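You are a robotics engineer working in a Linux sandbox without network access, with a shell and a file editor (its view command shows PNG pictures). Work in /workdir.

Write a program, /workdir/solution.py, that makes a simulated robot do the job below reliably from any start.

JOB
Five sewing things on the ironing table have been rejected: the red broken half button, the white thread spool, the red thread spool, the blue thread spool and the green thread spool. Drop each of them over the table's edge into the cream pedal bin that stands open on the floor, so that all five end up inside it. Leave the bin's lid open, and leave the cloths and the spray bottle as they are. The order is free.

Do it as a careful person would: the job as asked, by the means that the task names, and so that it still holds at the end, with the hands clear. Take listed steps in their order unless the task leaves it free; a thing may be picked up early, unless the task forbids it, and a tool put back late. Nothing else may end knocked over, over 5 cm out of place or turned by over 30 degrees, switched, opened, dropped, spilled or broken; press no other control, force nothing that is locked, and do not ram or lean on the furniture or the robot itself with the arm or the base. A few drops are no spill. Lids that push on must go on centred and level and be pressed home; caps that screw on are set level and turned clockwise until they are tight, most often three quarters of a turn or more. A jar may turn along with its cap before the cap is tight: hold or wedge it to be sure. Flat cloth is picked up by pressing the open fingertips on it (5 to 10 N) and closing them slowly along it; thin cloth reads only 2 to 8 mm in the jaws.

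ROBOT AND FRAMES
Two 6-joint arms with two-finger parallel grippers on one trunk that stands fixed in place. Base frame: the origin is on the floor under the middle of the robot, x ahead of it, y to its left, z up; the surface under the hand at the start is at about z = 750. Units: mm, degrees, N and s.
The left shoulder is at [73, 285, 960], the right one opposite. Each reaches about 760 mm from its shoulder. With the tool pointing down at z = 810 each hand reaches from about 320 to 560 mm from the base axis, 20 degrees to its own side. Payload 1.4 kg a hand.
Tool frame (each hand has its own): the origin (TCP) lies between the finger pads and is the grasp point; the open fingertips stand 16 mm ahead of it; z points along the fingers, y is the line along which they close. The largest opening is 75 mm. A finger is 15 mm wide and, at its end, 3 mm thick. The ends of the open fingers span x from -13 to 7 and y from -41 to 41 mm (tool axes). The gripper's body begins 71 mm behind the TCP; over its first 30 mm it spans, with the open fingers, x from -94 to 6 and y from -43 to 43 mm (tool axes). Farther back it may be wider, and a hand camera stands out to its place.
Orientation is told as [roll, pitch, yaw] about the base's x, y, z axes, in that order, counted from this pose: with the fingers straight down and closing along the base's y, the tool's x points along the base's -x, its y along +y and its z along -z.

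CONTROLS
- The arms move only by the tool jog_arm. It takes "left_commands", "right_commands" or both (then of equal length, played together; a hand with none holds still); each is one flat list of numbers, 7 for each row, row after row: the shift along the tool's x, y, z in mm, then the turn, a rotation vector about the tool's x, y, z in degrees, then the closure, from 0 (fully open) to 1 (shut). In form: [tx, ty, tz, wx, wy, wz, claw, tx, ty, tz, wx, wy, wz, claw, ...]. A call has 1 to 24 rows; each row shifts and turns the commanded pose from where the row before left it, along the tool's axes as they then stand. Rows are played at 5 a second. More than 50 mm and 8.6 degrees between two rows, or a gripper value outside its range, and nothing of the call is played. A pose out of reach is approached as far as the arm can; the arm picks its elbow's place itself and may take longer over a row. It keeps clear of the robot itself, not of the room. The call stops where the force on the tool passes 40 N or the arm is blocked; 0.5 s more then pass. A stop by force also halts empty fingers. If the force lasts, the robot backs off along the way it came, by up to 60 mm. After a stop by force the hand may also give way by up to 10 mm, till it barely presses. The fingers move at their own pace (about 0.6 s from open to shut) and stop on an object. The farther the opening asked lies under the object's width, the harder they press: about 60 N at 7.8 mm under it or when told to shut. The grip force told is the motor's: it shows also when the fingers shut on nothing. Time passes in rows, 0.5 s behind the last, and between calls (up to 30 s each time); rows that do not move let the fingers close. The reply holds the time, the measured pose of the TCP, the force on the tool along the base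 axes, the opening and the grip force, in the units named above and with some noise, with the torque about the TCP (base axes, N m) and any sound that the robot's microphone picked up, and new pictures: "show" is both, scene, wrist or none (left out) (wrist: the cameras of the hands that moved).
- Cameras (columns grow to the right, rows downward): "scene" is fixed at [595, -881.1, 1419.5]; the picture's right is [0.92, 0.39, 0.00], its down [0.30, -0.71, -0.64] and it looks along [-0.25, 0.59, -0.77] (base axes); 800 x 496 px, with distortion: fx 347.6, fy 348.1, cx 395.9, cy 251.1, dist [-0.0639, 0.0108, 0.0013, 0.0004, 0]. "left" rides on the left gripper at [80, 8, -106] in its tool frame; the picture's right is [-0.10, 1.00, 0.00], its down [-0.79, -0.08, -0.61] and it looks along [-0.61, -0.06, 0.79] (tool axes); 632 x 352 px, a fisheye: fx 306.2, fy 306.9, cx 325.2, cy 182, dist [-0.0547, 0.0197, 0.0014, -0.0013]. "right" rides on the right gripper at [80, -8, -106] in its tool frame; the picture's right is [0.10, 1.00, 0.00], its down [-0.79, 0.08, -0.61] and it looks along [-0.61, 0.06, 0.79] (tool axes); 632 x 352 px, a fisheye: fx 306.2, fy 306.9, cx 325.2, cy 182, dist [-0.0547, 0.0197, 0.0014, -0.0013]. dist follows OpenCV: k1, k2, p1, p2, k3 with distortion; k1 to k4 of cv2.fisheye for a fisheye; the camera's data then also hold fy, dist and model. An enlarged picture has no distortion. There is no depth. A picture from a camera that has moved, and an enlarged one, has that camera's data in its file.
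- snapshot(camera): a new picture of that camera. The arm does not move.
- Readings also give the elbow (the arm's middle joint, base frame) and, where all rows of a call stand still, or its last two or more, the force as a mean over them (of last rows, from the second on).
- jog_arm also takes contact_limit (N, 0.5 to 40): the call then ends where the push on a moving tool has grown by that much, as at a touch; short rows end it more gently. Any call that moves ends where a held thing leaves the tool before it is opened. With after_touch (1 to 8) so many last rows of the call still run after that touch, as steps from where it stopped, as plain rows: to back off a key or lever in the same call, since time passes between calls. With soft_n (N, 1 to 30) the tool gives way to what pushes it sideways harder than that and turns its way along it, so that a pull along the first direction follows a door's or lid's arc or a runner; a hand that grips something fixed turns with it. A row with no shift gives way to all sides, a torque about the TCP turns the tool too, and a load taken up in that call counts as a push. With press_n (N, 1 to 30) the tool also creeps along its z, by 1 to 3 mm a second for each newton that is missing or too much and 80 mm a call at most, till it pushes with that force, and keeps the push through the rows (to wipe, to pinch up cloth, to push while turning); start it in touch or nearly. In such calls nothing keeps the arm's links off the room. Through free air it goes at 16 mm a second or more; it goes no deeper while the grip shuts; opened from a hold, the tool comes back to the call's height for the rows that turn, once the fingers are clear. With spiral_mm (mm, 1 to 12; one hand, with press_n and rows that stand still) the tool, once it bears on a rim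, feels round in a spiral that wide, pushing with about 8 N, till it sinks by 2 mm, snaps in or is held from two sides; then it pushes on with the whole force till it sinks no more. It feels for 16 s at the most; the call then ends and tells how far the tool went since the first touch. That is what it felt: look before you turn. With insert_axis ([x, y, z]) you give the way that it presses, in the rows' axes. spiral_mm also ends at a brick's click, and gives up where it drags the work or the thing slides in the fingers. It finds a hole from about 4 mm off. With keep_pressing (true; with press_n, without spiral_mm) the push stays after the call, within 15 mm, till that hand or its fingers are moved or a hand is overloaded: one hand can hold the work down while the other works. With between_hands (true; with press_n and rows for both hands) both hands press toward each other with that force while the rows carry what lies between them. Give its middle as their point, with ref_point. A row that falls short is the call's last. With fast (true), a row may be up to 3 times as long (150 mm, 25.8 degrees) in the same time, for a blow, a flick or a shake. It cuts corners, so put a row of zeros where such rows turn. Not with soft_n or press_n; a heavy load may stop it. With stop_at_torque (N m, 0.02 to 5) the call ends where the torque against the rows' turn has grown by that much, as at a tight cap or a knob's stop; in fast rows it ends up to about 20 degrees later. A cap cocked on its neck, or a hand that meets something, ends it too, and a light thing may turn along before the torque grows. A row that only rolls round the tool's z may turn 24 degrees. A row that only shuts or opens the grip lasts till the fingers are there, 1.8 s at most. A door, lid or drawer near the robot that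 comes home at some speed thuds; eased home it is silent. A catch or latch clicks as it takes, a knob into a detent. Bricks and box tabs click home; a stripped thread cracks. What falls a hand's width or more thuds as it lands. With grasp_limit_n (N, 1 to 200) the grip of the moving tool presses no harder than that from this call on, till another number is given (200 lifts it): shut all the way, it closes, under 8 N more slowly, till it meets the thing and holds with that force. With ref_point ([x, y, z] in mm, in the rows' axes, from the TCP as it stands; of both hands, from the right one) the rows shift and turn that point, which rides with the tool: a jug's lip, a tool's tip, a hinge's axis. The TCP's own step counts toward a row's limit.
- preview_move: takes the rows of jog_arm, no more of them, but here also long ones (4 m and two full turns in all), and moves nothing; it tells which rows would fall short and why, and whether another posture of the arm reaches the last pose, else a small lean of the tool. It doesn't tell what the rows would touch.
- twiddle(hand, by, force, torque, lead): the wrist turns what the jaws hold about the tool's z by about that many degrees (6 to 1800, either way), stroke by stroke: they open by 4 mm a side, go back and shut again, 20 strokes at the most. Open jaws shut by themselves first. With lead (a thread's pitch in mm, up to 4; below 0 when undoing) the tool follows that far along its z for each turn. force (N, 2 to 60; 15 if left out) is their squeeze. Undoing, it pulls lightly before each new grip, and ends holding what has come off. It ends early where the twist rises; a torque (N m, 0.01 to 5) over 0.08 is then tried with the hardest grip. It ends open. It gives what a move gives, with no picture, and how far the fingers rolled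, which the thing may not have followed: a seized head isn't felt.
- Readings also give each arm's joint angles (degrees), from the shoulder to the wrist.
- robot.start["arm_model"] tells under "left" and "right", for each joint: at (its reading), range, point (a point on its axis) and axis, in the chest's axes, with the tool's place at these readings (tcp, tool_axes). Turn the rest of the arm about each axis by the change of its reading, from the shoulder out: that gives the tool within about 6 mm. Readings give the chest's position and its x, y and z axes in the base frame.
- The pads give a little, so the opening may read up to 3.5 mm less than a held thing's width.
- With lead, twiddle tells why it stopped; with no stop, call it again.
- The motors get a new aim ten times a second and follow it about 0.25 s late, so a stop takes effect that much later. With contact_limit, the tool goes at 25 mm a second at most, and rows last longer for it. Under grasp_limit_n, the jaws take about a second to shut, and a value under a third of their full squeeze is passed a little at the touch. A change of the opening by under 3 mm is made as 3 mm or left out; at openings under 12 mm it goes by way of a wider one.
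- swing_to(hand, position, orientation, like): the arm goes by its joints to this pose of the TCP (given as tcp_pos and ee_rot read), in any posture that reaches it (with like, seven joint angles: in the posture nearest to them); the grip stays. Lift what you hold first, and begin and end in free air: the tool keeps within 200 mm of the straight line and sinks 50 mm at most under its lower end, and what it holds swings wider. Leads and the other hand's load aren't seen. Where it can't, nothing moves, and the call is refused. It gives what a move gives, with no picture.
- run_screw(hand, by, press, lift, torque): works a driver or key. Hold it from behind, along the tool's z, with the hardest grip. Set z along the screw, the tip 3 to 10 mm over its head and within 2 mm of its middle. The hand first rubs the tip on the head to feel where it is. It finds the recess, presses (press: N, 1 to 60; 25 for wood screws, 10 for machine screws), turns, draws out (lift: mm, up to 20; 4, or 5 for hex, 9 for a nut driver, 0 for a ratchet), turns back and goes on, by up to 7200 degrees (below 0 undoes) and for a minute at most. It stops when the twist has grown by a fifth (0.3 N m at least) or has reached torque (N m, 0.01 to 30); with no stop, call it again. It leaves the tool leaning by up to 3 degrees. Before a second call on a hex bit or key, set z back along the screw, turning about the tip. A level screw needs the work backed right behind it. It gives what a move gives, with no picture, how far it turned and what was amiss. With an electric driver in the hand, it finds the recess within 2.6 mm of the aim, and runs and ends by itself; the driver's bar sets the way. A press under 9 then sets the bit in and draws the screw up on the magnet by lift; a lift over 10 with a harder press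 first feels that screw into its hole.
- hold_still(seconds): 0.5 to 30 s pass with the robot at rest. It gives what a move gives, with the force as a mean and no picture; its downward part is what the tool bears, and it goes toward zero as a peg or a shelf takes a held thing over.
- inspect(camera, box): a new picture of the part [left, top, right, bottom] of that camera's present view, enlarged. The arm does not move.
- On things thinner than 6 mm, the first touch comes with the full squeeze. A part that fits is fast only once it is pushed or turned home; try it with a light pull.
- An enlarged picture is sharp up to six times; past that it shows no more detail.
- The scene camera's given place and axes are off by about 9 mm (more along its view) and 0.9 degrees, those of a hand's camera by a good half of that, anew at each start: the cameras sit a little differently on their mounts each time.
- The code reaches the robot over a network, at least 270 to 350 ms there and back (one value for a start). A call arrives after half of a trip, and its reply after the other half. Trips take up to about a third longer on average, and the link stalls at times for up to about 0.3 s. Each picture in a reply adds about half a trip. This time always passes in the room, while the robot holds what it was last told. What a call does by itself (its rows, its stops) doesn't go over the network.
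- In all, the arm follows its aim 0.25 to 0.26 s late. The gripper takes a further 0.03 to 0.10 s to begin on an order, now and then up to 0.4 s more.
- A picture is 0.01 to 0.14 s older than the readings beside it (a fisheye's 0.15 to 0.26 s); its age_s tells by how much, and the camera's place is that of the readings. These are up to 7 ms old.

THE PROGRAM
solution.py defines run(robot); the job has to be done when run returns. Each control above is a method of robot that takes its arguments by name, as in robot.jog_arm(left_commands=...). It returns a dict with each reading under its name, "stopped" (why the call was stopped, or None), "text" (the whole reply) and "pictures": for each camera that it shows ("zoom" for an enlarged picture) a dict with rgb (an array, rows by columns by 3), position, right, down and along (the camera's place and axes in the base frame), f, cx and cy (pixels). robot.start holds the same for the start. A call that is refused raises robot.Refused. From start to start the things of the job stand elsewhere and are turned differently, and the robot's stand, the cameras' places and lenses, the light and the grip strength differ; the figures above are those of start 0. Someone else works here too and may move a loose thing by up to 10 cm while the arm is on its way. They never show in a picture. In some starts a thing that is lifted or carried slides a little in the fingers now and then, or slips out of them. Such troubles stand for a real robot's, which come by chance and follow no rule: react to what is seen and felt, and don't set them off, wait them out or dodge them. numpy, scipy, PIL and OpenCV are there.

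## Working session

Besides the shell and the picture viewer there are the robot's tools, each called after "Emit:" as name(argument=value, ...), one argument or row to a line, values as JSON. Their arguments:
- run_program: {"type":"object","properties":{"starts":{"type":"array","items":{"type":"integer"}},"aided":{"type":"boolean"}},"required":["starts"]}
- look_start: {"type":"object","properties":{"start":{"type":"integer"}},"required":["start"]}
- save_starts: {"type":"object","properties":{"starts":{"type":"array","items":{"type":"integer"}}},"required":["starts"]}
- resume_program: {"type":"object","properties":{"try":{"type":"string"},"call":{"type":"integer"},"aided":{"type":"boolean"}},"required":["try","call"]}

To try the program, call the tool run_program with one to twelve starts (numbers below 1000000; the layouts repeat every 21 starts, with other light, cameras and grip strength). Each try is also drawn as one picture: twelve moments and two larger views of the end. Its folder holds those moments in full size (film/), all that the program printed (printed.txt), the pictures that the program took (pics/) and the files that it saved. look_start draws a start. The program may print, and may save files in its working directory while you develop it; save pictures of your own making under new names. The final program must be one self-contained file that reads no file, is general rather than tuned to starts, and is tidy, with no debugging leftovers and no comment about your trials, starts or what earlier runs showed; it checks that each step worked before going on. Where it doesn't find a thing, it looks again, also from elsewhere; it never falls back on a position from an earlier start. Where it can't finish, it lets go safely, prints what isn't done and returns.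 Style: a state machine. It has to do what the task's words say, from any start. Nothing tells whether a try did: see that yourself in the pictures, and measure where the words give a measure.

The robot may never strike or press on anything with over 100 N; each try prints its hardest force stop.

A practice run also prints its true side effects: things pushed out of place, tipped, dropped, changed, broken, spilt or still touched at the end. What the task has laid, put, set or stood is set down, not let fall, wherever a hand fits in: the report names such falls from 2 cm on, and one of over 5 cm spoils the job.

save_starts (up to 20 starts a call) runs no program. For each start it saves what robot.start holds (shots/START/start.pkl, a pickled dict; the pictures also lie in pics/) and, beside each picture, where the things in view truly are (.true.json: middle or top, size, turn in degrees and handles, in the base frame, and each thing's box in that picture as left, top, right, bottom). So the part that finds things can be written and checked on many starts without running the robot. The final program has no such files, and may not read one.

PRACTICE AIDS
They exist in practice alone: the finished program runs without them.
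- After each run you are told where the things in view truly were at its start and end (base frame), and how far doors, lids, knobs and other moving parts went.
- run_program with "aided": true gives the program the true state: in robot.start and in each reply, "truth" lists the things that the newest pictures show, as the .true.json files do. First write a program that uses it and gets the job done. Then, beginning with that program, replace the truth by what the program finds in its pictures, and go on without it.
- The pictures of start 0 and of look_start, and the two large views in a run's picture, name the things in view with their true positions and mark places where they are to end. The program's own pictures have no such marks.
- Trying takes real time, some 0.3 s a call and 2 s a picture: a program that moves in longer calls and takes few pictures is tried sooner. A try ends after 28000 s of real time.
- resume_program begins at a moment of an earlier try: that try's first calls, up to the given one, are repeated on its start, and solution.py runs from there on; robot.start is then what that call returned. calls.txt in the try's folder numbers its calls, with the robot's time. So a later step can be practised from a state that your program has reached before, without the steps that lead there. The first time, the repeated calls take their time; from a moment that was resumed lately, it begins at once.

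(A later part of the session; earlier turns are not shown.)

Emit:
run_program(
  starts=[117,118,119,120,121,122,123,124,125,126,127,219],
)

```text
start 117: the program ran to its end; ended at 439 s after 180 calls; force stops 0; side effects: none; picture: runs/028_start117/film.png
truly, at the start (base frame, mm): thread spool middle [374.0, -139.0, 771.0], turned 126.0 degrees; pedal bin middle [233.0, -643.0, 172.0], turned -23.0 degrees; thread spool middle [351.0, -295.0, 771.0], turned -30.0 degrees; thread spool middle [401.0, -46.0, 771.0], turned -143.0 degrees; thread spool middle [320.0, -58.0, 771.0], turned -100.0 degrees; broken half button middle [350.0, -15.0, 752.0], turned -52.0 degrees; water spray bottle trigger middle [375.0, -467.0, 930.0], turned to -0.0 degrees (shut 0.0, open 20.0); water spray bottle middle [354.0, -445.0, 862.0], turned 135.0 degrees; yellow duster middle [435.0, -363.0, 753.0], its own corners [[438.0, -263.0, 753.0], [339.0, -357.0, 754.0], [430.0, -460.0, 753.0], [529.0, -365.0, 755.0]], 100% lying open; blue tray cloth middle [525.0, -473.0, 752.0], its own corners [[544.0, -359.0, 751.0], [535.0, -368.0, 752.0], [543.0, -368.0, 753.0], [548.0, -372.0, 753.0]], 26% lying open
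truly, at the end (base frame, mm): thread spool middle [207.0, -676.0, 38.0], turned -66.0 degrees; pedal bin middle [233.0, -643.0, 172.0], turned -23.0 degrees; thread spool middle [301.0, -663.0, 38.0], turned -101.0 degrees; thread spool middle [305.0, -703.0, 38.0], turned 54.0 degrees; thread spool middle [277.0, -574.0, 45.0], turned -117.0 degrees; broken half button middle [261.0, -656.0, 26.0], turned -144.0 degrees; water spray bottle trigger middle [375.0, -467.0, 930.0], turned to -0.0 degrees (shut 0.0, open 20.0); water spray bottle middle [354.0, -445.0, 862.0], turned 135.0 degrees; yellow duster middle [435.0, -363.0, 753.0], its own corners [[438.0, -263.0, 753.0], [339.0, -357.0, 754.0], [430.0, -460.0, 753.0], [529.0, -365.0, 755.0]], 100% lying open; blue tray cloth middle [525.0, -473.0, 752.0], its own corners [[544.0, -359.0, 751.0], [535.0, -368.0, 752.0], [543.0, -368.0, 753.0], [548.0, -372.0, 753.0]], 26% lying open
truly, parts that move: water spray bottle trigger turns from 0 (shut) to 20 (open) degrees: -0 at the start, -0 to -0 on the way, -0 at the end; pedal bin lid turns from 0 (shut) to 94 (open) degrees: 94 at the start, 94 to 94 on the way, 94 at the end; pedal turns from 0 (shut) to 6 (open) degrees: -0 at the start, -0 to -0 on the way, -0 at the end
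The blue thread spool is in the bin.
The white thread spool is in the bin.
The green thread spool is in the bin.
The red thread spool is in the bin.
The red half button is in the bin.
All five things are in the bin.

start 118: the program ran to its end; ended at 365 s after 144 calls; force stops 0; side effects: none; picture: runs/028_start118/film.png
truly, at the start (base frame, mm): thread spool middle [430.0, -218.0, 771.0], turned 153.0 degrees; pedal bin middle [310.0, -554.0, 172.0], turned 134.0 degrees; thread spool middle [429.0, -147.0, 771.0], turned 58.0 degrees; thread spool middle [469.0, 6.0, 771.0], turned 176.0 degrees; thread spool middle [351.0, -181.0, 771.0], turned 159.0 degrees; broken half button middle [421.0, -82.0, 752.0], turned 1.0 degrees; water spray bottle trigger middle [446.0, -396.0, 930.0], turned to -0.0 degrees (shut 0.0, open 20.0); water spray bottle middle [424.0, -375.0, 862.0], turned 135.0 degrees; yellow duster middle [505.0, -293.0, 753.0], its own corners [[509.0, -192.0, 753.0], [409.0, -287.0, 754.0], [501.0, -389.0, 753.0], [600.0, -294.0, 755.0]], 100% lying open; blue tray cloth middle [596.0, -403.0, 752.0], its own corners [[615.0, -288.0, 751.0], [606.0, -297.0, 752.0], [613.0, -297.0, 753.0], [619.0, -301.0, 753.0]], 26% lying open
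truly, at the end (base frame, mm): thread spool middle [333.0, -600.0, 38.0], turned 87.0 degrees; pedal bin middle [310.0, -554.0, 172.0], turned 134.0 degrees; thread spool middle [392.0, -610.0, 45.0], turned 74.0 degrees; thread spool middle [284.0, -478.0, 38.0], turned 22.0 degrees; thread spool middle [330.0, -643.0, 38.0], turned -111.0 degrees; broken half button middle [311.0, -563.0, 26.0], turned -136.0 degrees; water spray bottle trigger middle [446.0, -396.0, 930.0], turned to -0.0 degrees (shut 0.0, open 20.0); water spray bottle middle [424.0, -375.0, 862.0], turned 135.0 degrees; yellow duster middle [505.0, -293.0, 753.0], its own corners [[509.0, -192.0, 753.0], [409.0, -287.0, 754.0], [501.0, -389.0, 753.0], [600.0, -294.0, 755.0]], 100% lying open
truly, parts that move: water spray bottle trigger turns from 0 (shut) to 20 (open) degrees: -0 at the start, -0 to -0 on the way, -0 at the end; pedal bin lid turns from 0 (shut) to 94 (open) degrees: 94 at the start, 94 to 94 on the way, 94 at the end; pedal turns from 0 (shut) to 6 (open) degrees: -0 at the start, -0 to -0 on the way, -0 at the end
The blue thread spool is in the bin.
The red thread spool is in the bin.
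The green thread spool is in the bin.
The white thread spool is in the bin.
The red half button is in the bin.
All five things are in the bin.

start 119: the program ran to its end; ended at 418 s after 148 calls; force stops 0; side effects: none; picture: runs/028_start119/film.png
truly, at the start (base frame, mm): thread spool middle [339.0, -389.0, 771.0], turned 145.0 degrees; pedal bin middle [312.0, -588.0, 172.0], turned 31.0 degrees; thread spool middle [448.0, -149.0, 771.0], turned -128.0 degrees; thread spool middle [331.0, -274.0, 771.0], turned -142.0 degrees; thread spool middle [241.0, -274.0, 771.0], turned 168.0 degrees; broken half button middle [361.0, -224.0, 752.0], turned -68.0 degrees; water spray bottle trigger middle [411.0, -502.0, 930.0], turned to -0.0 degrees (shut 0.0, open 20.0); water spray bottle middle [389.0, -481.0, 862.0], turned 135.0 degrees; yellow duster middle [470.0, -399.0, 753.0], its own corners [[474.0, -298.0, 753.0], [374.0, -393.0, 754.0], [465.0, -496.0, 753.0], [565.0, -400.0, 755.0]], 100% lying open; blue tray cloth middle [560.0, -509.0, 752.0], its own corners [[579.0, -394.0, 751.0], [571.0, -403.0, 752.0], [578.0, -403.0, 753.0], [583.0, -407.0, 753.0]], 26% lying open
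truly, at the end (base frame, mm): thread spool middle [283.0, -626.0, 38.0], turned 115.0 degrees; pedal bin middle [312.0, -588.0, 172.0], turned 31.0 degrees; thread spool middle [221.0, -606.0, 38.0], turned 41.0 degrees; thread spool middle [405.0, -621.0, 38.0], turned 157.0 degrees; thread spool middle [294.0, -676.0, 38.0], turned -37.0 degrees; broken half button middle [320.0, -622.0, 26.0], turned -44.0 degrees; water spray bottle trigger middle [411.0, -502.0, 930.0], turned to -0.0 degrees (shut 0.0, open 20.0); water spray bottle middle [389.0, -481.0, 862.0], turned 135.0 degrees; yellow duster middle [470.0, -399.0, 753.0], its own corners [[474.0, -298.0, 753.0], [374.0, -393.0, 754.0], [465.0, -496.0, 753.0], [565.0, -400.0, 755.0]], 100% lying open; blue tray cloth middle [560.0, -509.0, 752.0], its own corners [[579.0, -394.0, 751.0], [571.0, -403.0, 752.0], [578.0, -403.0, 753.0], [583.0, -407.0, 753.0]], 26% lying open
truly, parts that move: water spray bottle trigger turns from 0 (shut) to 20 (open) degrees: -0 at the start, -0 to -0 on the way, -0 at the end; pedal bin lid turns from 0 (shut) to 94 (open) degrees: 94 at the start, 94 to 94 on the way, 94 at the end; pedal turns from 0 (shut) to 6 (open) degrees: -0 at the start, -0 to -0 on the way, -0 at the end
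The red thread spool is in the bin.
The green thread spool is in the bin.
The blue thread spool is in the bin.
The white thread spool is in the bin.
The red half button is in the bin.
All five things are in the bin.

start 120: the program ran to its end; ended at 375 s after 145 calls; force stops 0; side effects: none; picture: runs/028_start120/film.png
truly, at the start (base frame, mm): thread spool middle [316.0, -210.0, 771.0], turned 42.0 degrees; pedal bin middle [283.0, -642.0, 172.0], turned -31.0 degrees; thread spool middle [387.0, -322.0, 771.0], turned -171.0 degrees; thread spool middle [286.0, -155.0, 771.0], turned -114.0 degrees; thread spool middle [444.0, -168.0, 771.0], turned 21.0 degrees; broken half button middle [282.0, -284.0, 752.0], turned -176.0 degrees; water spray bottle trigger middle [446.0, -467.0, 930.0], turned to -0.0 degrees (shut 0.0, open 20.0); water spray bottle middle [424.0, -445.0, 862.0], turned 135.0 degrees; yellow duster middle [505.0, -363.0, 753.0], its own corners [[509.0, -263.0, 753.0], [409.0, -358.0, 754.0], [500.0, -460.0, 753.0], [600.0, -365.0, 755.0]], 100% lying open; blue tray cloth middle [596.0, -474.0, 752.0], its own corners [[615.0, -359.0, 751.0], [606.0, -368.0, 752.0], [613.0, -368.0, 753.0], [619.0, -372.0, 753.0]], 26% lying open; handkerchief middle [707.0, -248.0, 751.0], its own corners [[711.0, -68.0, 751.0], [537.0, -229.0, 752.0], [699.0, -411.0, 752.0], [874.0, -249.0, 751.0]], 100% lying open
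truly, at the end (base frame, mm): thread spool middle [298.0, -691.0, 38.0], turned -144.0 degrees; pedal bin middle [283.0, -642.0, 172.0], turned -31.0 degrees; thread spool middle [243.0, -628.0, 38.0], turned 9.0 degrees; thread spool middle [332.0, -722.0, 38.0], turned 26.0 degrees; thread spool middle [323.0, -669.0, 38.0], turned -57.0 degrees; broken half button middle [283.0, -664.0, 26.0], turned 49.0 degrees; water spray bottle trigger middle [446.0, -467.0, 930.0], turned to -0.0 degrees (shut 0.0, open 20.0); water spray bottle middle [424.0, -445.0, 862.0], turned 135.0 degrees; yellow duster middle [505.0, -363.0, 753.0], its own corners [[509.0, -263.0, 753.0], [409.0, -358.0, 754.0], [500.0, -460.0, 753.0], [600.0, -365.0, 755.0]], 100% lying open
truly, parts that move: water spray bottle trigger turns from 0 (shut) to 20 (open) degrees: -0 at the start, -0 to -0 on the way, -0 at the end; pedal bin lid turns from 0 (shut) to 94 (open) degrees: 94 at the start, 94 to 94 on the way, 94 at the end; pedal turns from 0 (shut) to 6 (open) degrees: -0 at the start, -0 to -0 on the way, -0 at the end
The blue thread spool is in the bin.
The green thread spool is in the bin.
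The white thread spool is in the bin.
The red thread spool is in the bin.
The red half button is in the bin.
All five things are in the bin.

start 121: the program ran to its end; ended at 399 s after 162 calls; force stops 0; side effects: none; picture: runs/028_start121/film.png
truly, at the start (base frame, mm): thread spool middle [409.0, -155.0, 771.0], turned 77.0 degrees; pedal bin middle [270.0, -569.0, 172.0], turned -90.0 degrees; thread spool middle [485.0, -172.0, 771.0], turned 127.0 degrees; thread spool middle [531.0, -35.0, 771.0], turned -165.0 degrees; thread spool middle [366.0, -219.0, 771.0], turned -48.0 degrees; broken half button middle [314.0, -144.0, 752.0], turned 18.0 degrees; water spray bottle trigger middle [446.0, -396.0, 930.0], turned to -0.0 degrees (shut 0.0, open 20.0); water spray bottle middle [424.0, -375.0, 862.0], turned 135.0 degrees; yellow duster middle [505.0, -293.0, 753.0], its own corners [[509.0, -192.0, 753.0], [409.0, -287.0, 754.0], [501.0, -389.0, 753.0], [600.0, -294.0, 755.0]], 100% lying open; blue tray cloth middle [596.0, -403.0, 752.0], its own corners [[615.0, -288.0, 751.0], [606.0, -297.0, 752.0], [613.0, -297.0, 753.0], [619.0, -301.0, 753.0]], 26% lying open
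truly, at the end (base frame, mm): thread spool middle [361.0, -566.0, 38.0], turned 81.0 degrees; pedal bin middle [270.0, -569.0, 172.0], turned -90.0 degrees; thread spool middle [318.0, -513.0, 45.0], turned -105.0 degrees; thread spool middle [279.0, -490.0, 38.0], turned -23.0 degrees; thread spool middle [341.0, -539.0, 38.0], turned 126.0 degrees; broken half button middle [262.0, -563.0, 26.0], turned -8.0 degrees; water spray bottle trigger middle [446.0, -396.0, 930.0], turned to -0.0 degrees (shut 0.0, open 20.0); water spray bottle middle [424.0, -375.0, 862.0], turned 135.0 degrees; yellow duster middle [505.0, -293.0, 753.0], its own corners [[509.0, -192.0, 753.0], [409.0, -287.0, 754.0], [501.0, -389.0, 753.0], [600.0, -294.0, 755.0]], 100% lying open
truly, parts that move: water spray bottle trigger turns from 0 (shut) to 20 (open) degrees: -0 at the start, -0 to -0 on the way, -0 at the end; pedal bin lid turns from 0 (shut) to 94 (open) degrees: 94 at the start, 94 to 94 on the way, 94 at the end; pedal turns from 0 (shut) to 6 (open) degrees: -0 at the start, -0 to -0 on the way, -0 at the end
The blue thread spool is in the bin.
The white thread spool is in the bin.
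The green thread spool is in the bin.
The red thread spool is in the bin.
The red half button is in the bin.
All five things are in the bin.

start 122: the program ran to its end; ended at 407 s after 157 calls; force stops 0; side effects: none; picture: runs/028_start122/film.png
truly, at the start (base frame, mm): thread spool middle [402.0, -244.0, 771.0], turned 157.0 degrees; pedal bin middle [300.0, -585.0, 172.0], turned -96.0 degrees; thread spool middle [455.0, -27.0, 771.0], turned 48.0 degrees; thread spool middle [579.0, -36.0, 771.0], turned -59.0 degrees; thread spool middle [315.0, -126.0, 771.0], turned -14.0 degrees; broken half button middle [417.0, 35.0, 752.0], turned -142.0 degrees; water spray bottle trigger middle [411.0, -432.0, 930.0], turned to -0.0 degrees (shut 0.0, open 20.0); water spray bottle middle [389.0, -410.0, 862.0], turned 135.0 degrees; yellow duster middle [470.0, -328.0, 753.0], its own corners [[473.0, -227.0, 753.0], [374.0, -322.0, 754.0], [465.0, -425.0, 753.0], [565.0, -330.0, 755.0]], 100% lying open; blue tray cloth middle [560.0, -438.0, 752.0], its own corners [[579.0, -324.0, 751.0], [571.0, -332.0, 752.0], [578.0, -333.0, 753.0], [583.0, -337.0, 753.0]], 26% lying open
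truly, at the end (base frame, mm): thread spool middle [355.0, -642.0, 38.0], turned 42.0 degrees; pedal bin middle [300.0, -586.0, 172.0], turned -96.0 degrees; thread spool middle [317.0, -665.0, 45.0], turned -155.0 degrees; thread spool middle [308.0, -529.0, 45.0], turned -136.0 degrees; thread spool middle [282.0, -666.0, 38.0], turned -166.0 degrees; broken half button middle [291.0, -587.0, 26.0], turned 173.0 degrees; water spray bottle trigger middle [411.0, -432.0, 930.0], turned to -0.0 degrees (shut 0.0, open 20.0); water spray bottle middle [389.0, -410.0, 862.0], turned 135.0 degrees; yellow duster middle [470.0, -328.0, 753.0], its own corners [[473.0, -227.0, 753.0], [374.0, -322.0, 754.0], [465.0, -425.0, 753.0], [565.0, -330.0, 755.0]], 100% lying open; blue tray cloth middle [560.0, -438.0, 752.0], its own corners [[579.0, -324.0, 751.0], [571.0, -332.0, 752.0], [578.0, -333.0, 753.0], [583.0, -337.0, 753.0]], 26% lying open
truly, parts that move: water spray bottle trigger turns from 0 (shut) to 20 (open) degrees: -0 at the start, -0 to -0 on the way, -0 at the end; pedal bin lid turns from 0 (shut) to 94 (open) degrees: 94 at the start, 94 to 94 on the way, 94 at the end; pedal turns from 0 (shut) to 6 (open) degrees: -0 at the start, -0 to -0 on the way, -0 at the end
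The blue thread spool is in the bin.
The red thread spool is in the bin.
The green thread spool is in the bin.
The white thread spool is in the bin.
The red half button is in the bin.
All five things are in the bin.

start 123: the program ran to its end; ended at 407 s after 162 calls; force stops 0; side effects: none; picture: runs/028_start123/film.png
truly, at the start (base frame, mm): thread spool middle [310.0, -206.0, 771.0], turned -131.0 degrees; pedal bin middle [285.0, -561.0, 172.0], turned 105.0 degrees; thread spool middle [506.0, -37.0, 771.0], turned -177.0 degrees; thread spool middle [414.0, -53.0, 771.0], turned -97.0 degrees; thread spool middle [327.0, -143.0, 771.0], turned -168.0 degrees; broken half button middle [324.0, -101.0, 752.0], turned 32.0 degrees; water spray bottle trigger middle [411.0, -432.0, 930.0], turned to -0.0 degrees (shut 0.0, open 20.0); water spray bottle middle [389.0, -410.0, 862.0], turned 135.0 degrees; yellow duster middle [470.0, -328.0, 753.0], its own corners [[473.0, -227.0, 753.0], [374.0, -322.0, 754.0], [465.0, -425.0, 753.0], [565.0, -330.0, 755.0]], 100% lying open; blue tray cloth middle [560.0, -438.0, 752.0], its own corners [[579.0, -324.0, 751.0], [571.0, -332.0, 752.0], [578.0, -333.0, 753.0], [583.0, -337.0, 753.0]], 26% lying open
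truly, at the end (base frame, mm): thread spool middle [330.0, -606.0, 38.0], turned -115.0 degrees; pedal bin middle [285.0, -561.0, 172.0], turned 105.0 degrees; thread spool middle [252.0, -478.0, 38.0], turned -141.0 degrees; thread spool middle [374.0, -593.0, 45.0], turned -42.0 degrees; thread spool middle [355.0, -634.0, 45.0], turned -29.0 degrees; broken half button middle [308.0, -559.0, 26.0], turned -152.0 degrees; water spray bottle trigger middle [411.0, -432.0, 930.0], turned to -0.0 degrees (shut 0.0, open 20.0); water spray bottle middle [389.0, -410.0, 862.0], turned 135.0 degrees; yellow duster middle [470.0, -328.0, 753.0], its own corners [[473.0, -227.0, 753.0], [374.0, -322.0, 754.0], [465.0, -425.0, 753.0], [565.0, -330.0, 755.0]], 100% lying open; blue tray cloth middle [560.0, -438.0, 752.0], its own corners [[579.0, -324.0, 751.0], [571.0, -332.0, 752.0], [578.0, -333.0, 753.0], [583.0, -337.0, 753.0]], 26% lying open
truly, parts that move: water spray bottle trigger turns from 0 (shut) to 20 (open) degrees: -0 at the start, -0 to -0 on the way, -0 at the end; pedal bin lid turns from 0 (shut) to 94 (open) degrees: 94 at the start, 94 to 94 on the way, 94 at the end; pedal turns from 0 (shut) to 6 (open) degrees: -0 at the start, -0 to -0 on the way, -0 at the end
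The red thread spool is in the bin.
The blue thread spool is in the bin.
The green thread spool is in the bin.
The white thread spool is in the bin.
The red half button is in the bin.
All five things are in the bin.

start 124: the program ran to its end; ended at 392 s after 160 calls; force stops 0; side effects: none; picture: runs/028_start124/film.png
truly, at the start (base frame, mm): thread spool middle [465.0, 18.0, 771.0], turned -124.0 degrees; pedal bin middle [583.0, -255.0, 172.0], turned -103.0 degrees; thread spool middle [386.0, 163.0, 771.0], turned 162.0 degrees; thread spool middle [285.0, 150.0, 771.0], turned 115.0 degrees; thread spool middle [383.0, 6.0, 771.0], turned -130.0 degrees; broken half button middle [378.0, 190.0, 752.0], turned 168.0 degrees; water spray bottle middle [565.0, -115.0, 862.0], turned 180.0 degrees; water spray bottle trigger middle [596.0, -115.0, 930.0], turned to -0.0 degrees (shut 0.0, open 20.0); yellow duster middle [564.0, 0.0, 753.0], its own corners [[496.0, 74.0, 753.0], [492.0, -64.0, 754.0], [629.0, -72.0, 753.0], [633.0, 66.0, 755.0]], 100% lying open; handkerchief middle [626.0, 224.0, 751.0], its own corners [[501.0, 355.0, 751.0], [492.0, 117.0, 752.0], [735.0, 104.0, 752.0], [744.0, 341.0, 751.0]], 100% lying open
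truly, at the end (base frame, mm): thread spool middle [578.0, -273.0, 38.0], turned -103.0 degrees; pedal bin middle [583.0, -255.0, 172.0], turned -103.0 degrees; thread spool middle [646.0, -226.0, 38.0], turned 110.0 degrees; thread spool middle [502.0, -276.0, 38.0], turned 110.0 degrees; thread spool middle [598.0, -236.0, 38.0], turned 112.0 degrees; broken half button middle [543.0, -253.0, 26.0], turned 97.0 degrees
truly, parts that move: water spray bottle trigger turns from 0 (shut) to 20 (open) degrees: -0 at the start, -0 to -0 on the way, -0 at the end; pedal bin lid turns from 0 (shut) to 94 (open) degrees: 94 at the start, 94 to 94 on the way, 94 at the end; pedal turns from 0 (shut) to 6 (open) degrees: -0 at the start, -0 to -0 on the way, -0 at the end
The blue thread spool is in the bin.
The red thread spool is in the bin.
The green thread spool is in the bin.
The white thread spool is in the bin.
The red half button is in the bin.
All five things are in the bin.

start 125: the program ran to its end; ended at 381 s after 148 calls; force stops 0; side effects: none; picture: runs/028_start125/film.png
truly, at the start (base frame, mm): thread spool middle [328.0, -226.0, 771.0], turned 87.0 degrees; pedal bin middle [281.0, -619.0, 172.0], turned 139.0 degrees; thread spool middle [346.0, -132.0, 771.0], turned -41.0 degrees; thread spool middle [465.0, -64.0, 771.0], turned -52.0 degrees; thread spool middle [269.0, -141.0, 771.0], turned -75.0 degrees; broken half button middle [414.0, -181.0, 752.0], turned -156.0 degrees; water spray bottle trigger middle [411.0, -432.0, 930.0], turned to -0.0 degrees (shut 0.0, open 20.0); water spray bottle middle [389.0, -410.0, 862.0], turned 135.0 degrees; yellow duster middle [470.0, -328.0, 753.0], its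 own corners [[473.0, -227.0, 753.0], [374.0, -322.0, 754.0], [465.0, -425.0, 753.0], [565.0, -330.0, 755.0]], 100% lying open; blue tray cloth middle [560.0, -438.0, 752.0], its own corners [[579.0, -324.0, 751.0], [571.0, -332.0, 752.0], [578.0, -333.0, 753.0], [583.0, -337.0, 753.0]], 26% lying open
truly, at the end (base frame, mm): thread spool middle [291.0, -620.0, 38.0], turned -62.0 degrees; pedal bin middle [281.0, -619.0, 172.0], turned 139.0 degrees; thread spool middle [325.0, -699.0, 38.0], turned 29.0 degrees; thread spool middle [369.0, -648.0, 38.0], turned 34.0 degrees; thread spool middle [215.0, -574.0, 38.0], turned -86.0 degrees; broken half button middle [275.0, -606.0, 26.0], turned 43.0 degrees; water spray bottle trigger middle [411.0, -432.0, 930.0], turned to -0.0 degrees (shut 0.0, open 20.0); water spray bottle middle [389.0, -410.0, 862.0], turned 135.0 degrees; yellow duster middle [470.0, -328.0, 753.0], its own corners [[473.0, -227.0, 753.0], [374.0, -322.0, 754.0], [465.0, -425.0, 753.0], [565.0, -330.0, 755.0]], 100% lying open; blue tray cloth middle [560.0, -438.0, 752.0], its own corners [[579.0, -324.0, 751.0], [571.0, -332.0, 752.0], [578.0, -333.0, 753.0], [583.0, -337.0, 753.0]], 26% lying open
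truly, parts that move: water spray bottle trigger turns from 0 (shut) to 20 (open) degrees: -0 at the start, -0 to -0 on the way, -0 at the end; pedal bin lid turns from 0 (shut) to 94 (open) degrees: 94 at the start, 94 to 94 on the way, 94 at the end; pedal turns from 0 (shut) to 6 (open) degrees: -0 at the start, -0 to -0 on the way, -0 at the end
The blue thread spool is in the bin.
The white thread spool is in the bin.
The red thread spool is in the bin.
The green thread spool is in the bin.
The red half button is in the bin.
All five things are in the bin.

start 126: the program ran to its end; ended at 385 s after 151 calls; force stops 0; side effects: none; picture: runs/028_start126/film.png
truly, at the start (base frame, mm): thread spool middle [414.0, -182.0, 771.0], turned 175.0 degrees; pedal bin middle [294.0, -580.0, 172.0], turned 116.0 degrees; thread spool middle [518.0, 2.0, 771.0], turned -89.0 degrees; thread spool middle [430.0, -14.0, 771.0], turned -165.0 degrees; thread spool middle [291.0, -81.0, 771.0], turned 99.0 degrees; broken half button middle [440.0, -132.0, 752.0], turned -34.0 degrees; water spray bottle middle [389.0, -410.0, 862.0], turned 135.0 degrees; water spray bottle trigger middle [411.0, -432.0, 930.0], turned to -0.0 degrees (shut 0.0, open 20.0); yellow duster middle [470.0, -328.0, 753.0], its own corners [[474.0, -227.0, 753.0], [374.0, -322.0, 754.0], [465.0, -425.0, 753.0], [565.0, -330.0, 755.0]], 100% lying open; blue tray cloth middle [560.0, -438.0, 752.0], its own corners [[579.0, -324.0, 751.0], [571.0, -332.0, 752.0], [578.0, -333.0, 753.0], [583.0, -337.0, 753.0]], 26% lying open
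truly, at the end (base frame, mm): thread spool middle [320.0, -642.0, 45.0], turned -5.0 degrees; pedal bin middle [294.0, -580.0, 172.0], turned 116.0 degrees; thread spool middle [253.0, -516.0, 38.0], turned -161.0 degrees; thread spool middle [320.0, -495.0, 38.0], turned 133.0 degrees; thread spool middle [283.0, -680.0, 45.0], turned 84.0 degrees; broken half button middle [288.0, -589.0, 26.0], turned -142.0 degrees; water spray bottle trigger middle [411.0, -432.0, 930.0], turned to -0.0 degrees (shut 0.0, open 20.0); water spray bottle middle [389.0, -410.0, 862.0], turned 135.0 degrees; yellow duster middle [470.0, -328.0, 753.0], its own corners [[474.0, -227.0, 753.0], [374.0, -322.0, 754.0], [465.0, -425.0, 753.0], [565.0, -330.0, 755.0]], 100% lying open; blue tray cloth middle [560.0, -438.0, 752.0], its own corners [[579.0, -324.0, 751.0], [571.0, -332.0, 752.0], [578.0, -333.0, 753.0], [583.0, -337.0, 753.0]], 26% lying open
truly, parts that move: water spray bottle trigger turns from 0 (shut) to 20 (open) degrees: -0 at the start, -0 to -0 on the way, -0 at the end; pedal bin lid turns from 0 (shut) to 94 (open) degrees: 94 at the start, 94 to 94 on the way, 94 at the end; pedal turns from 0 (shut) to 6 (open) degrees: -0 at the start, -0 to -0 on the way, -0 at the end
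The red thread spool is in the bin.
The blue thread spool is in the bin.
The green thread spool is in the bin.
The white thread spool is in the bin.
The red half button is in the bin.
All five things are in the bin.

start 127: the program ran to its end; ended at 393 s after 148 calls; force stops 0; side effects: none; picture: runs/028_start127/film.png
truly, at the start (base frame, mm): thread spool middle [381.0, -296.0, 771.0], turned 2.0 degrees; pedal bin middle [230.0, -646.0, 172.0], turned -128.0 degrees; thread spool middle [600.0, -47.0, 771.0], turned -7.0 degrees; thread spool middle [488.0, -113.0, 771.0], turned 53.0 degrees; thread spool middle [356.0, -96.0, 771.0], turned 70.0 degrees; broken half button middle [436.0, -160.0, 752.0], turned -48.0 degrees; water spray bottle trigger middle [446.0, -467.0, 930.0], turned to -0.0 degrees (shut 0.0, open 20.0); water spray bottle middle [424.0, -445.0, 862.0], turned 135.0 degrees; yellow duster middle [505.0, -363.0, 753.0], its own corners [[509.0, -263.0, 753.0], [409.0, -358.0, 754.0], [500.0, -460.0, 753.0], [600.0, -365.0, 755.0]], 100% lying open; blue tray cloth middle [596.0, -474.0, 752.0], its own corners [[615.0, -359.0, 751.0], [606.0, -368.0, 752.0], [613.0, -368.0, 753.0], [619.0, -372.0, 753.0]], 26% lying open
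truly, at the end (base frame, mm): thread spool middle [213.0, -725.0, 38.0], turned -15.0 degrees; pedal bin middle [230.0, -646.0, 172.0], turned -128.0 degrees; thread spool middle [199.0, -621.0, 38.0], turned -110.0 degrees; thread spool middle [279.0, -710.0, 38.0], turned -159.0 degrees; thread spool middle [187.0, -693.0, 38.0], turned -25.0 degrees; broken half button middle [232.0, -644.0, 26.0], turned 106.0 degrees; water spray bottle trigger middle [446.0, -467.0, 930.0], turned to -0.0 degrees (shut 0.0, open 20.0); water spray bottle middle [424.0, -445.0, 862.0], turned 135.0 degrees; yellow duster middle [505.0, -363.0, 753.0], its own corners [[509.0, -263.0, 753.0], [409.0, -358.0, 754.0], [500.0, -460.0, 753.0], [600.0, -365.0, 755.0]], 100% lying open
truly, parts that move: water spray bottle trigger turns from 0 (shut) to 20 (open) degrees: -0 at the start, -0 to -0 on the way, -0 at the end; pedal bin lid turns from 0 (shut) to 94 (open) degrees: 94 at the start, 94 to 94 on the way, 94 at the end; pedal turns from 0 (shut) to 6 (open) degrees: -0 at the start, -0 to -0 on the way, -0 at the end
The red thread spool is in the bin.
The green thread spool is in the bin.
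The blue thread spool is in the bin.
The white thread spool is in the bin.
The red half button is in the bin.
All five things are in the bin.

start 219: the program ran to its end; ended at 422 s after 160 calls; force stops 0; side effects: none; picture: runs/028_start219/film.png
truly, at the start (base frame, mm): thread spool middle [276.0, -393.0, 771.0], turned 129.0 degrees; pedal bin middle [260.0, -590.0, 172.0], turned 148.0 degrees; thread spool middle [421.0, -203.0, 771.0], turned -161.0 degrees; thread spool middle [299.0, -192.0, 771.0], turned 52.0 degrees; thread spool middle [232.0, -136.0, 771.0], turned 81.0 degrees; broken half button middle [265.0, -162.0, 752.0], turned 49.0 degrees; water spray bottle middle [354.0, -445.0, 862.0], turned 135.0 degrees; water spray bottle trigger middle [375.0, -467.0, 930.0], turned to -0.0 degrees (shut 0.0, open 20.0); yellow duster middle [434.0, -363.0, 753.0], its own corners [[438.0, -263.0, 753.0], [339.0, -358.0, 754.0], [430.0, -460.0, 753.0], [529.0, -365.0, 755.0]], 100% lying open; blue tray cloth middle [525.0, -474.0, 752.0], its own corners [[544.0, -359.0, 751.0], [535.0, -368.0, 752.0], [542.0, -368.0, 753.0], [548.0, -372.0, 753.0]], 26% lying open; handkerchief middle [637.0, -248.0, 751.0], its own corners [[640.0, -68.0, 751.0], [466.0, -229.0, 752.0], [628.0, -411.0, 752.0], [803.0, -249.0, 751.0]], 100% lying open
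truly, at the end (base frame, mm): thread spool middle [296.0, -605.0, 45.0], turned -30.0 degrees; pedal bin middle [260.0, -590.0, 172.0], turned 148.0 degrees; thread spool middle [325.0, -666.0, 45.0], turned -66.0 degrees; thread spool middle [292.0, -673.0, 38.0], turned 10.0 degrees; thread spool middle [336.0, -642.0, 38.0], turned 44.0 degrees; broken half button middle [170.0, -571.0, 26.0], turned -134.0 degrees; water spray bottle trigger middle [375.0, -467.0, 930.0], turned to -0.0 degrees (shut 0.0, open 20.0); water spray bottle middle [354.0, -445.0, 862.0], turned 135.0 degrees; yellow duster middle [434.0, -363.0, 753.0], its own corners [[438.0, -263.0, 753.0], [339.0, -358.0, 754.0], [430.0, -460.0, 753.0], [529.0, -365.0, 755.0]], 100% lying open; blue tray cloth middle [525.0, -474.0, 752.0], its own corners [[544.0, -359.0, 751.0], [535.0, -368.0, 752.0], [542.0, -368.0, 753.0], [548.0, -372.0, 753.0]], 26% lying open
truly, parts that move: water spray bottle trigger turns from 0 (shut) to 20 (open) degrees: -0 at the start, -0 to -0 on the way, -0 at the end; pedal bin lid turns from 0 (shut) to 94 (open) degrees: 94 at the start, 94 to 94 on the way, 94 at the end; pedal turns from 0 (shut) to 6 (open) degrees: -0 at the start, -0 to -0 on the way, -0 at the end
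The white thread spool is in the bin.
The blue thread spool is in the bin.
The red thread spool is in the bin.
The green thread spool is in the bin.
The red half button is in the bin.
All five things are in the bin.
```

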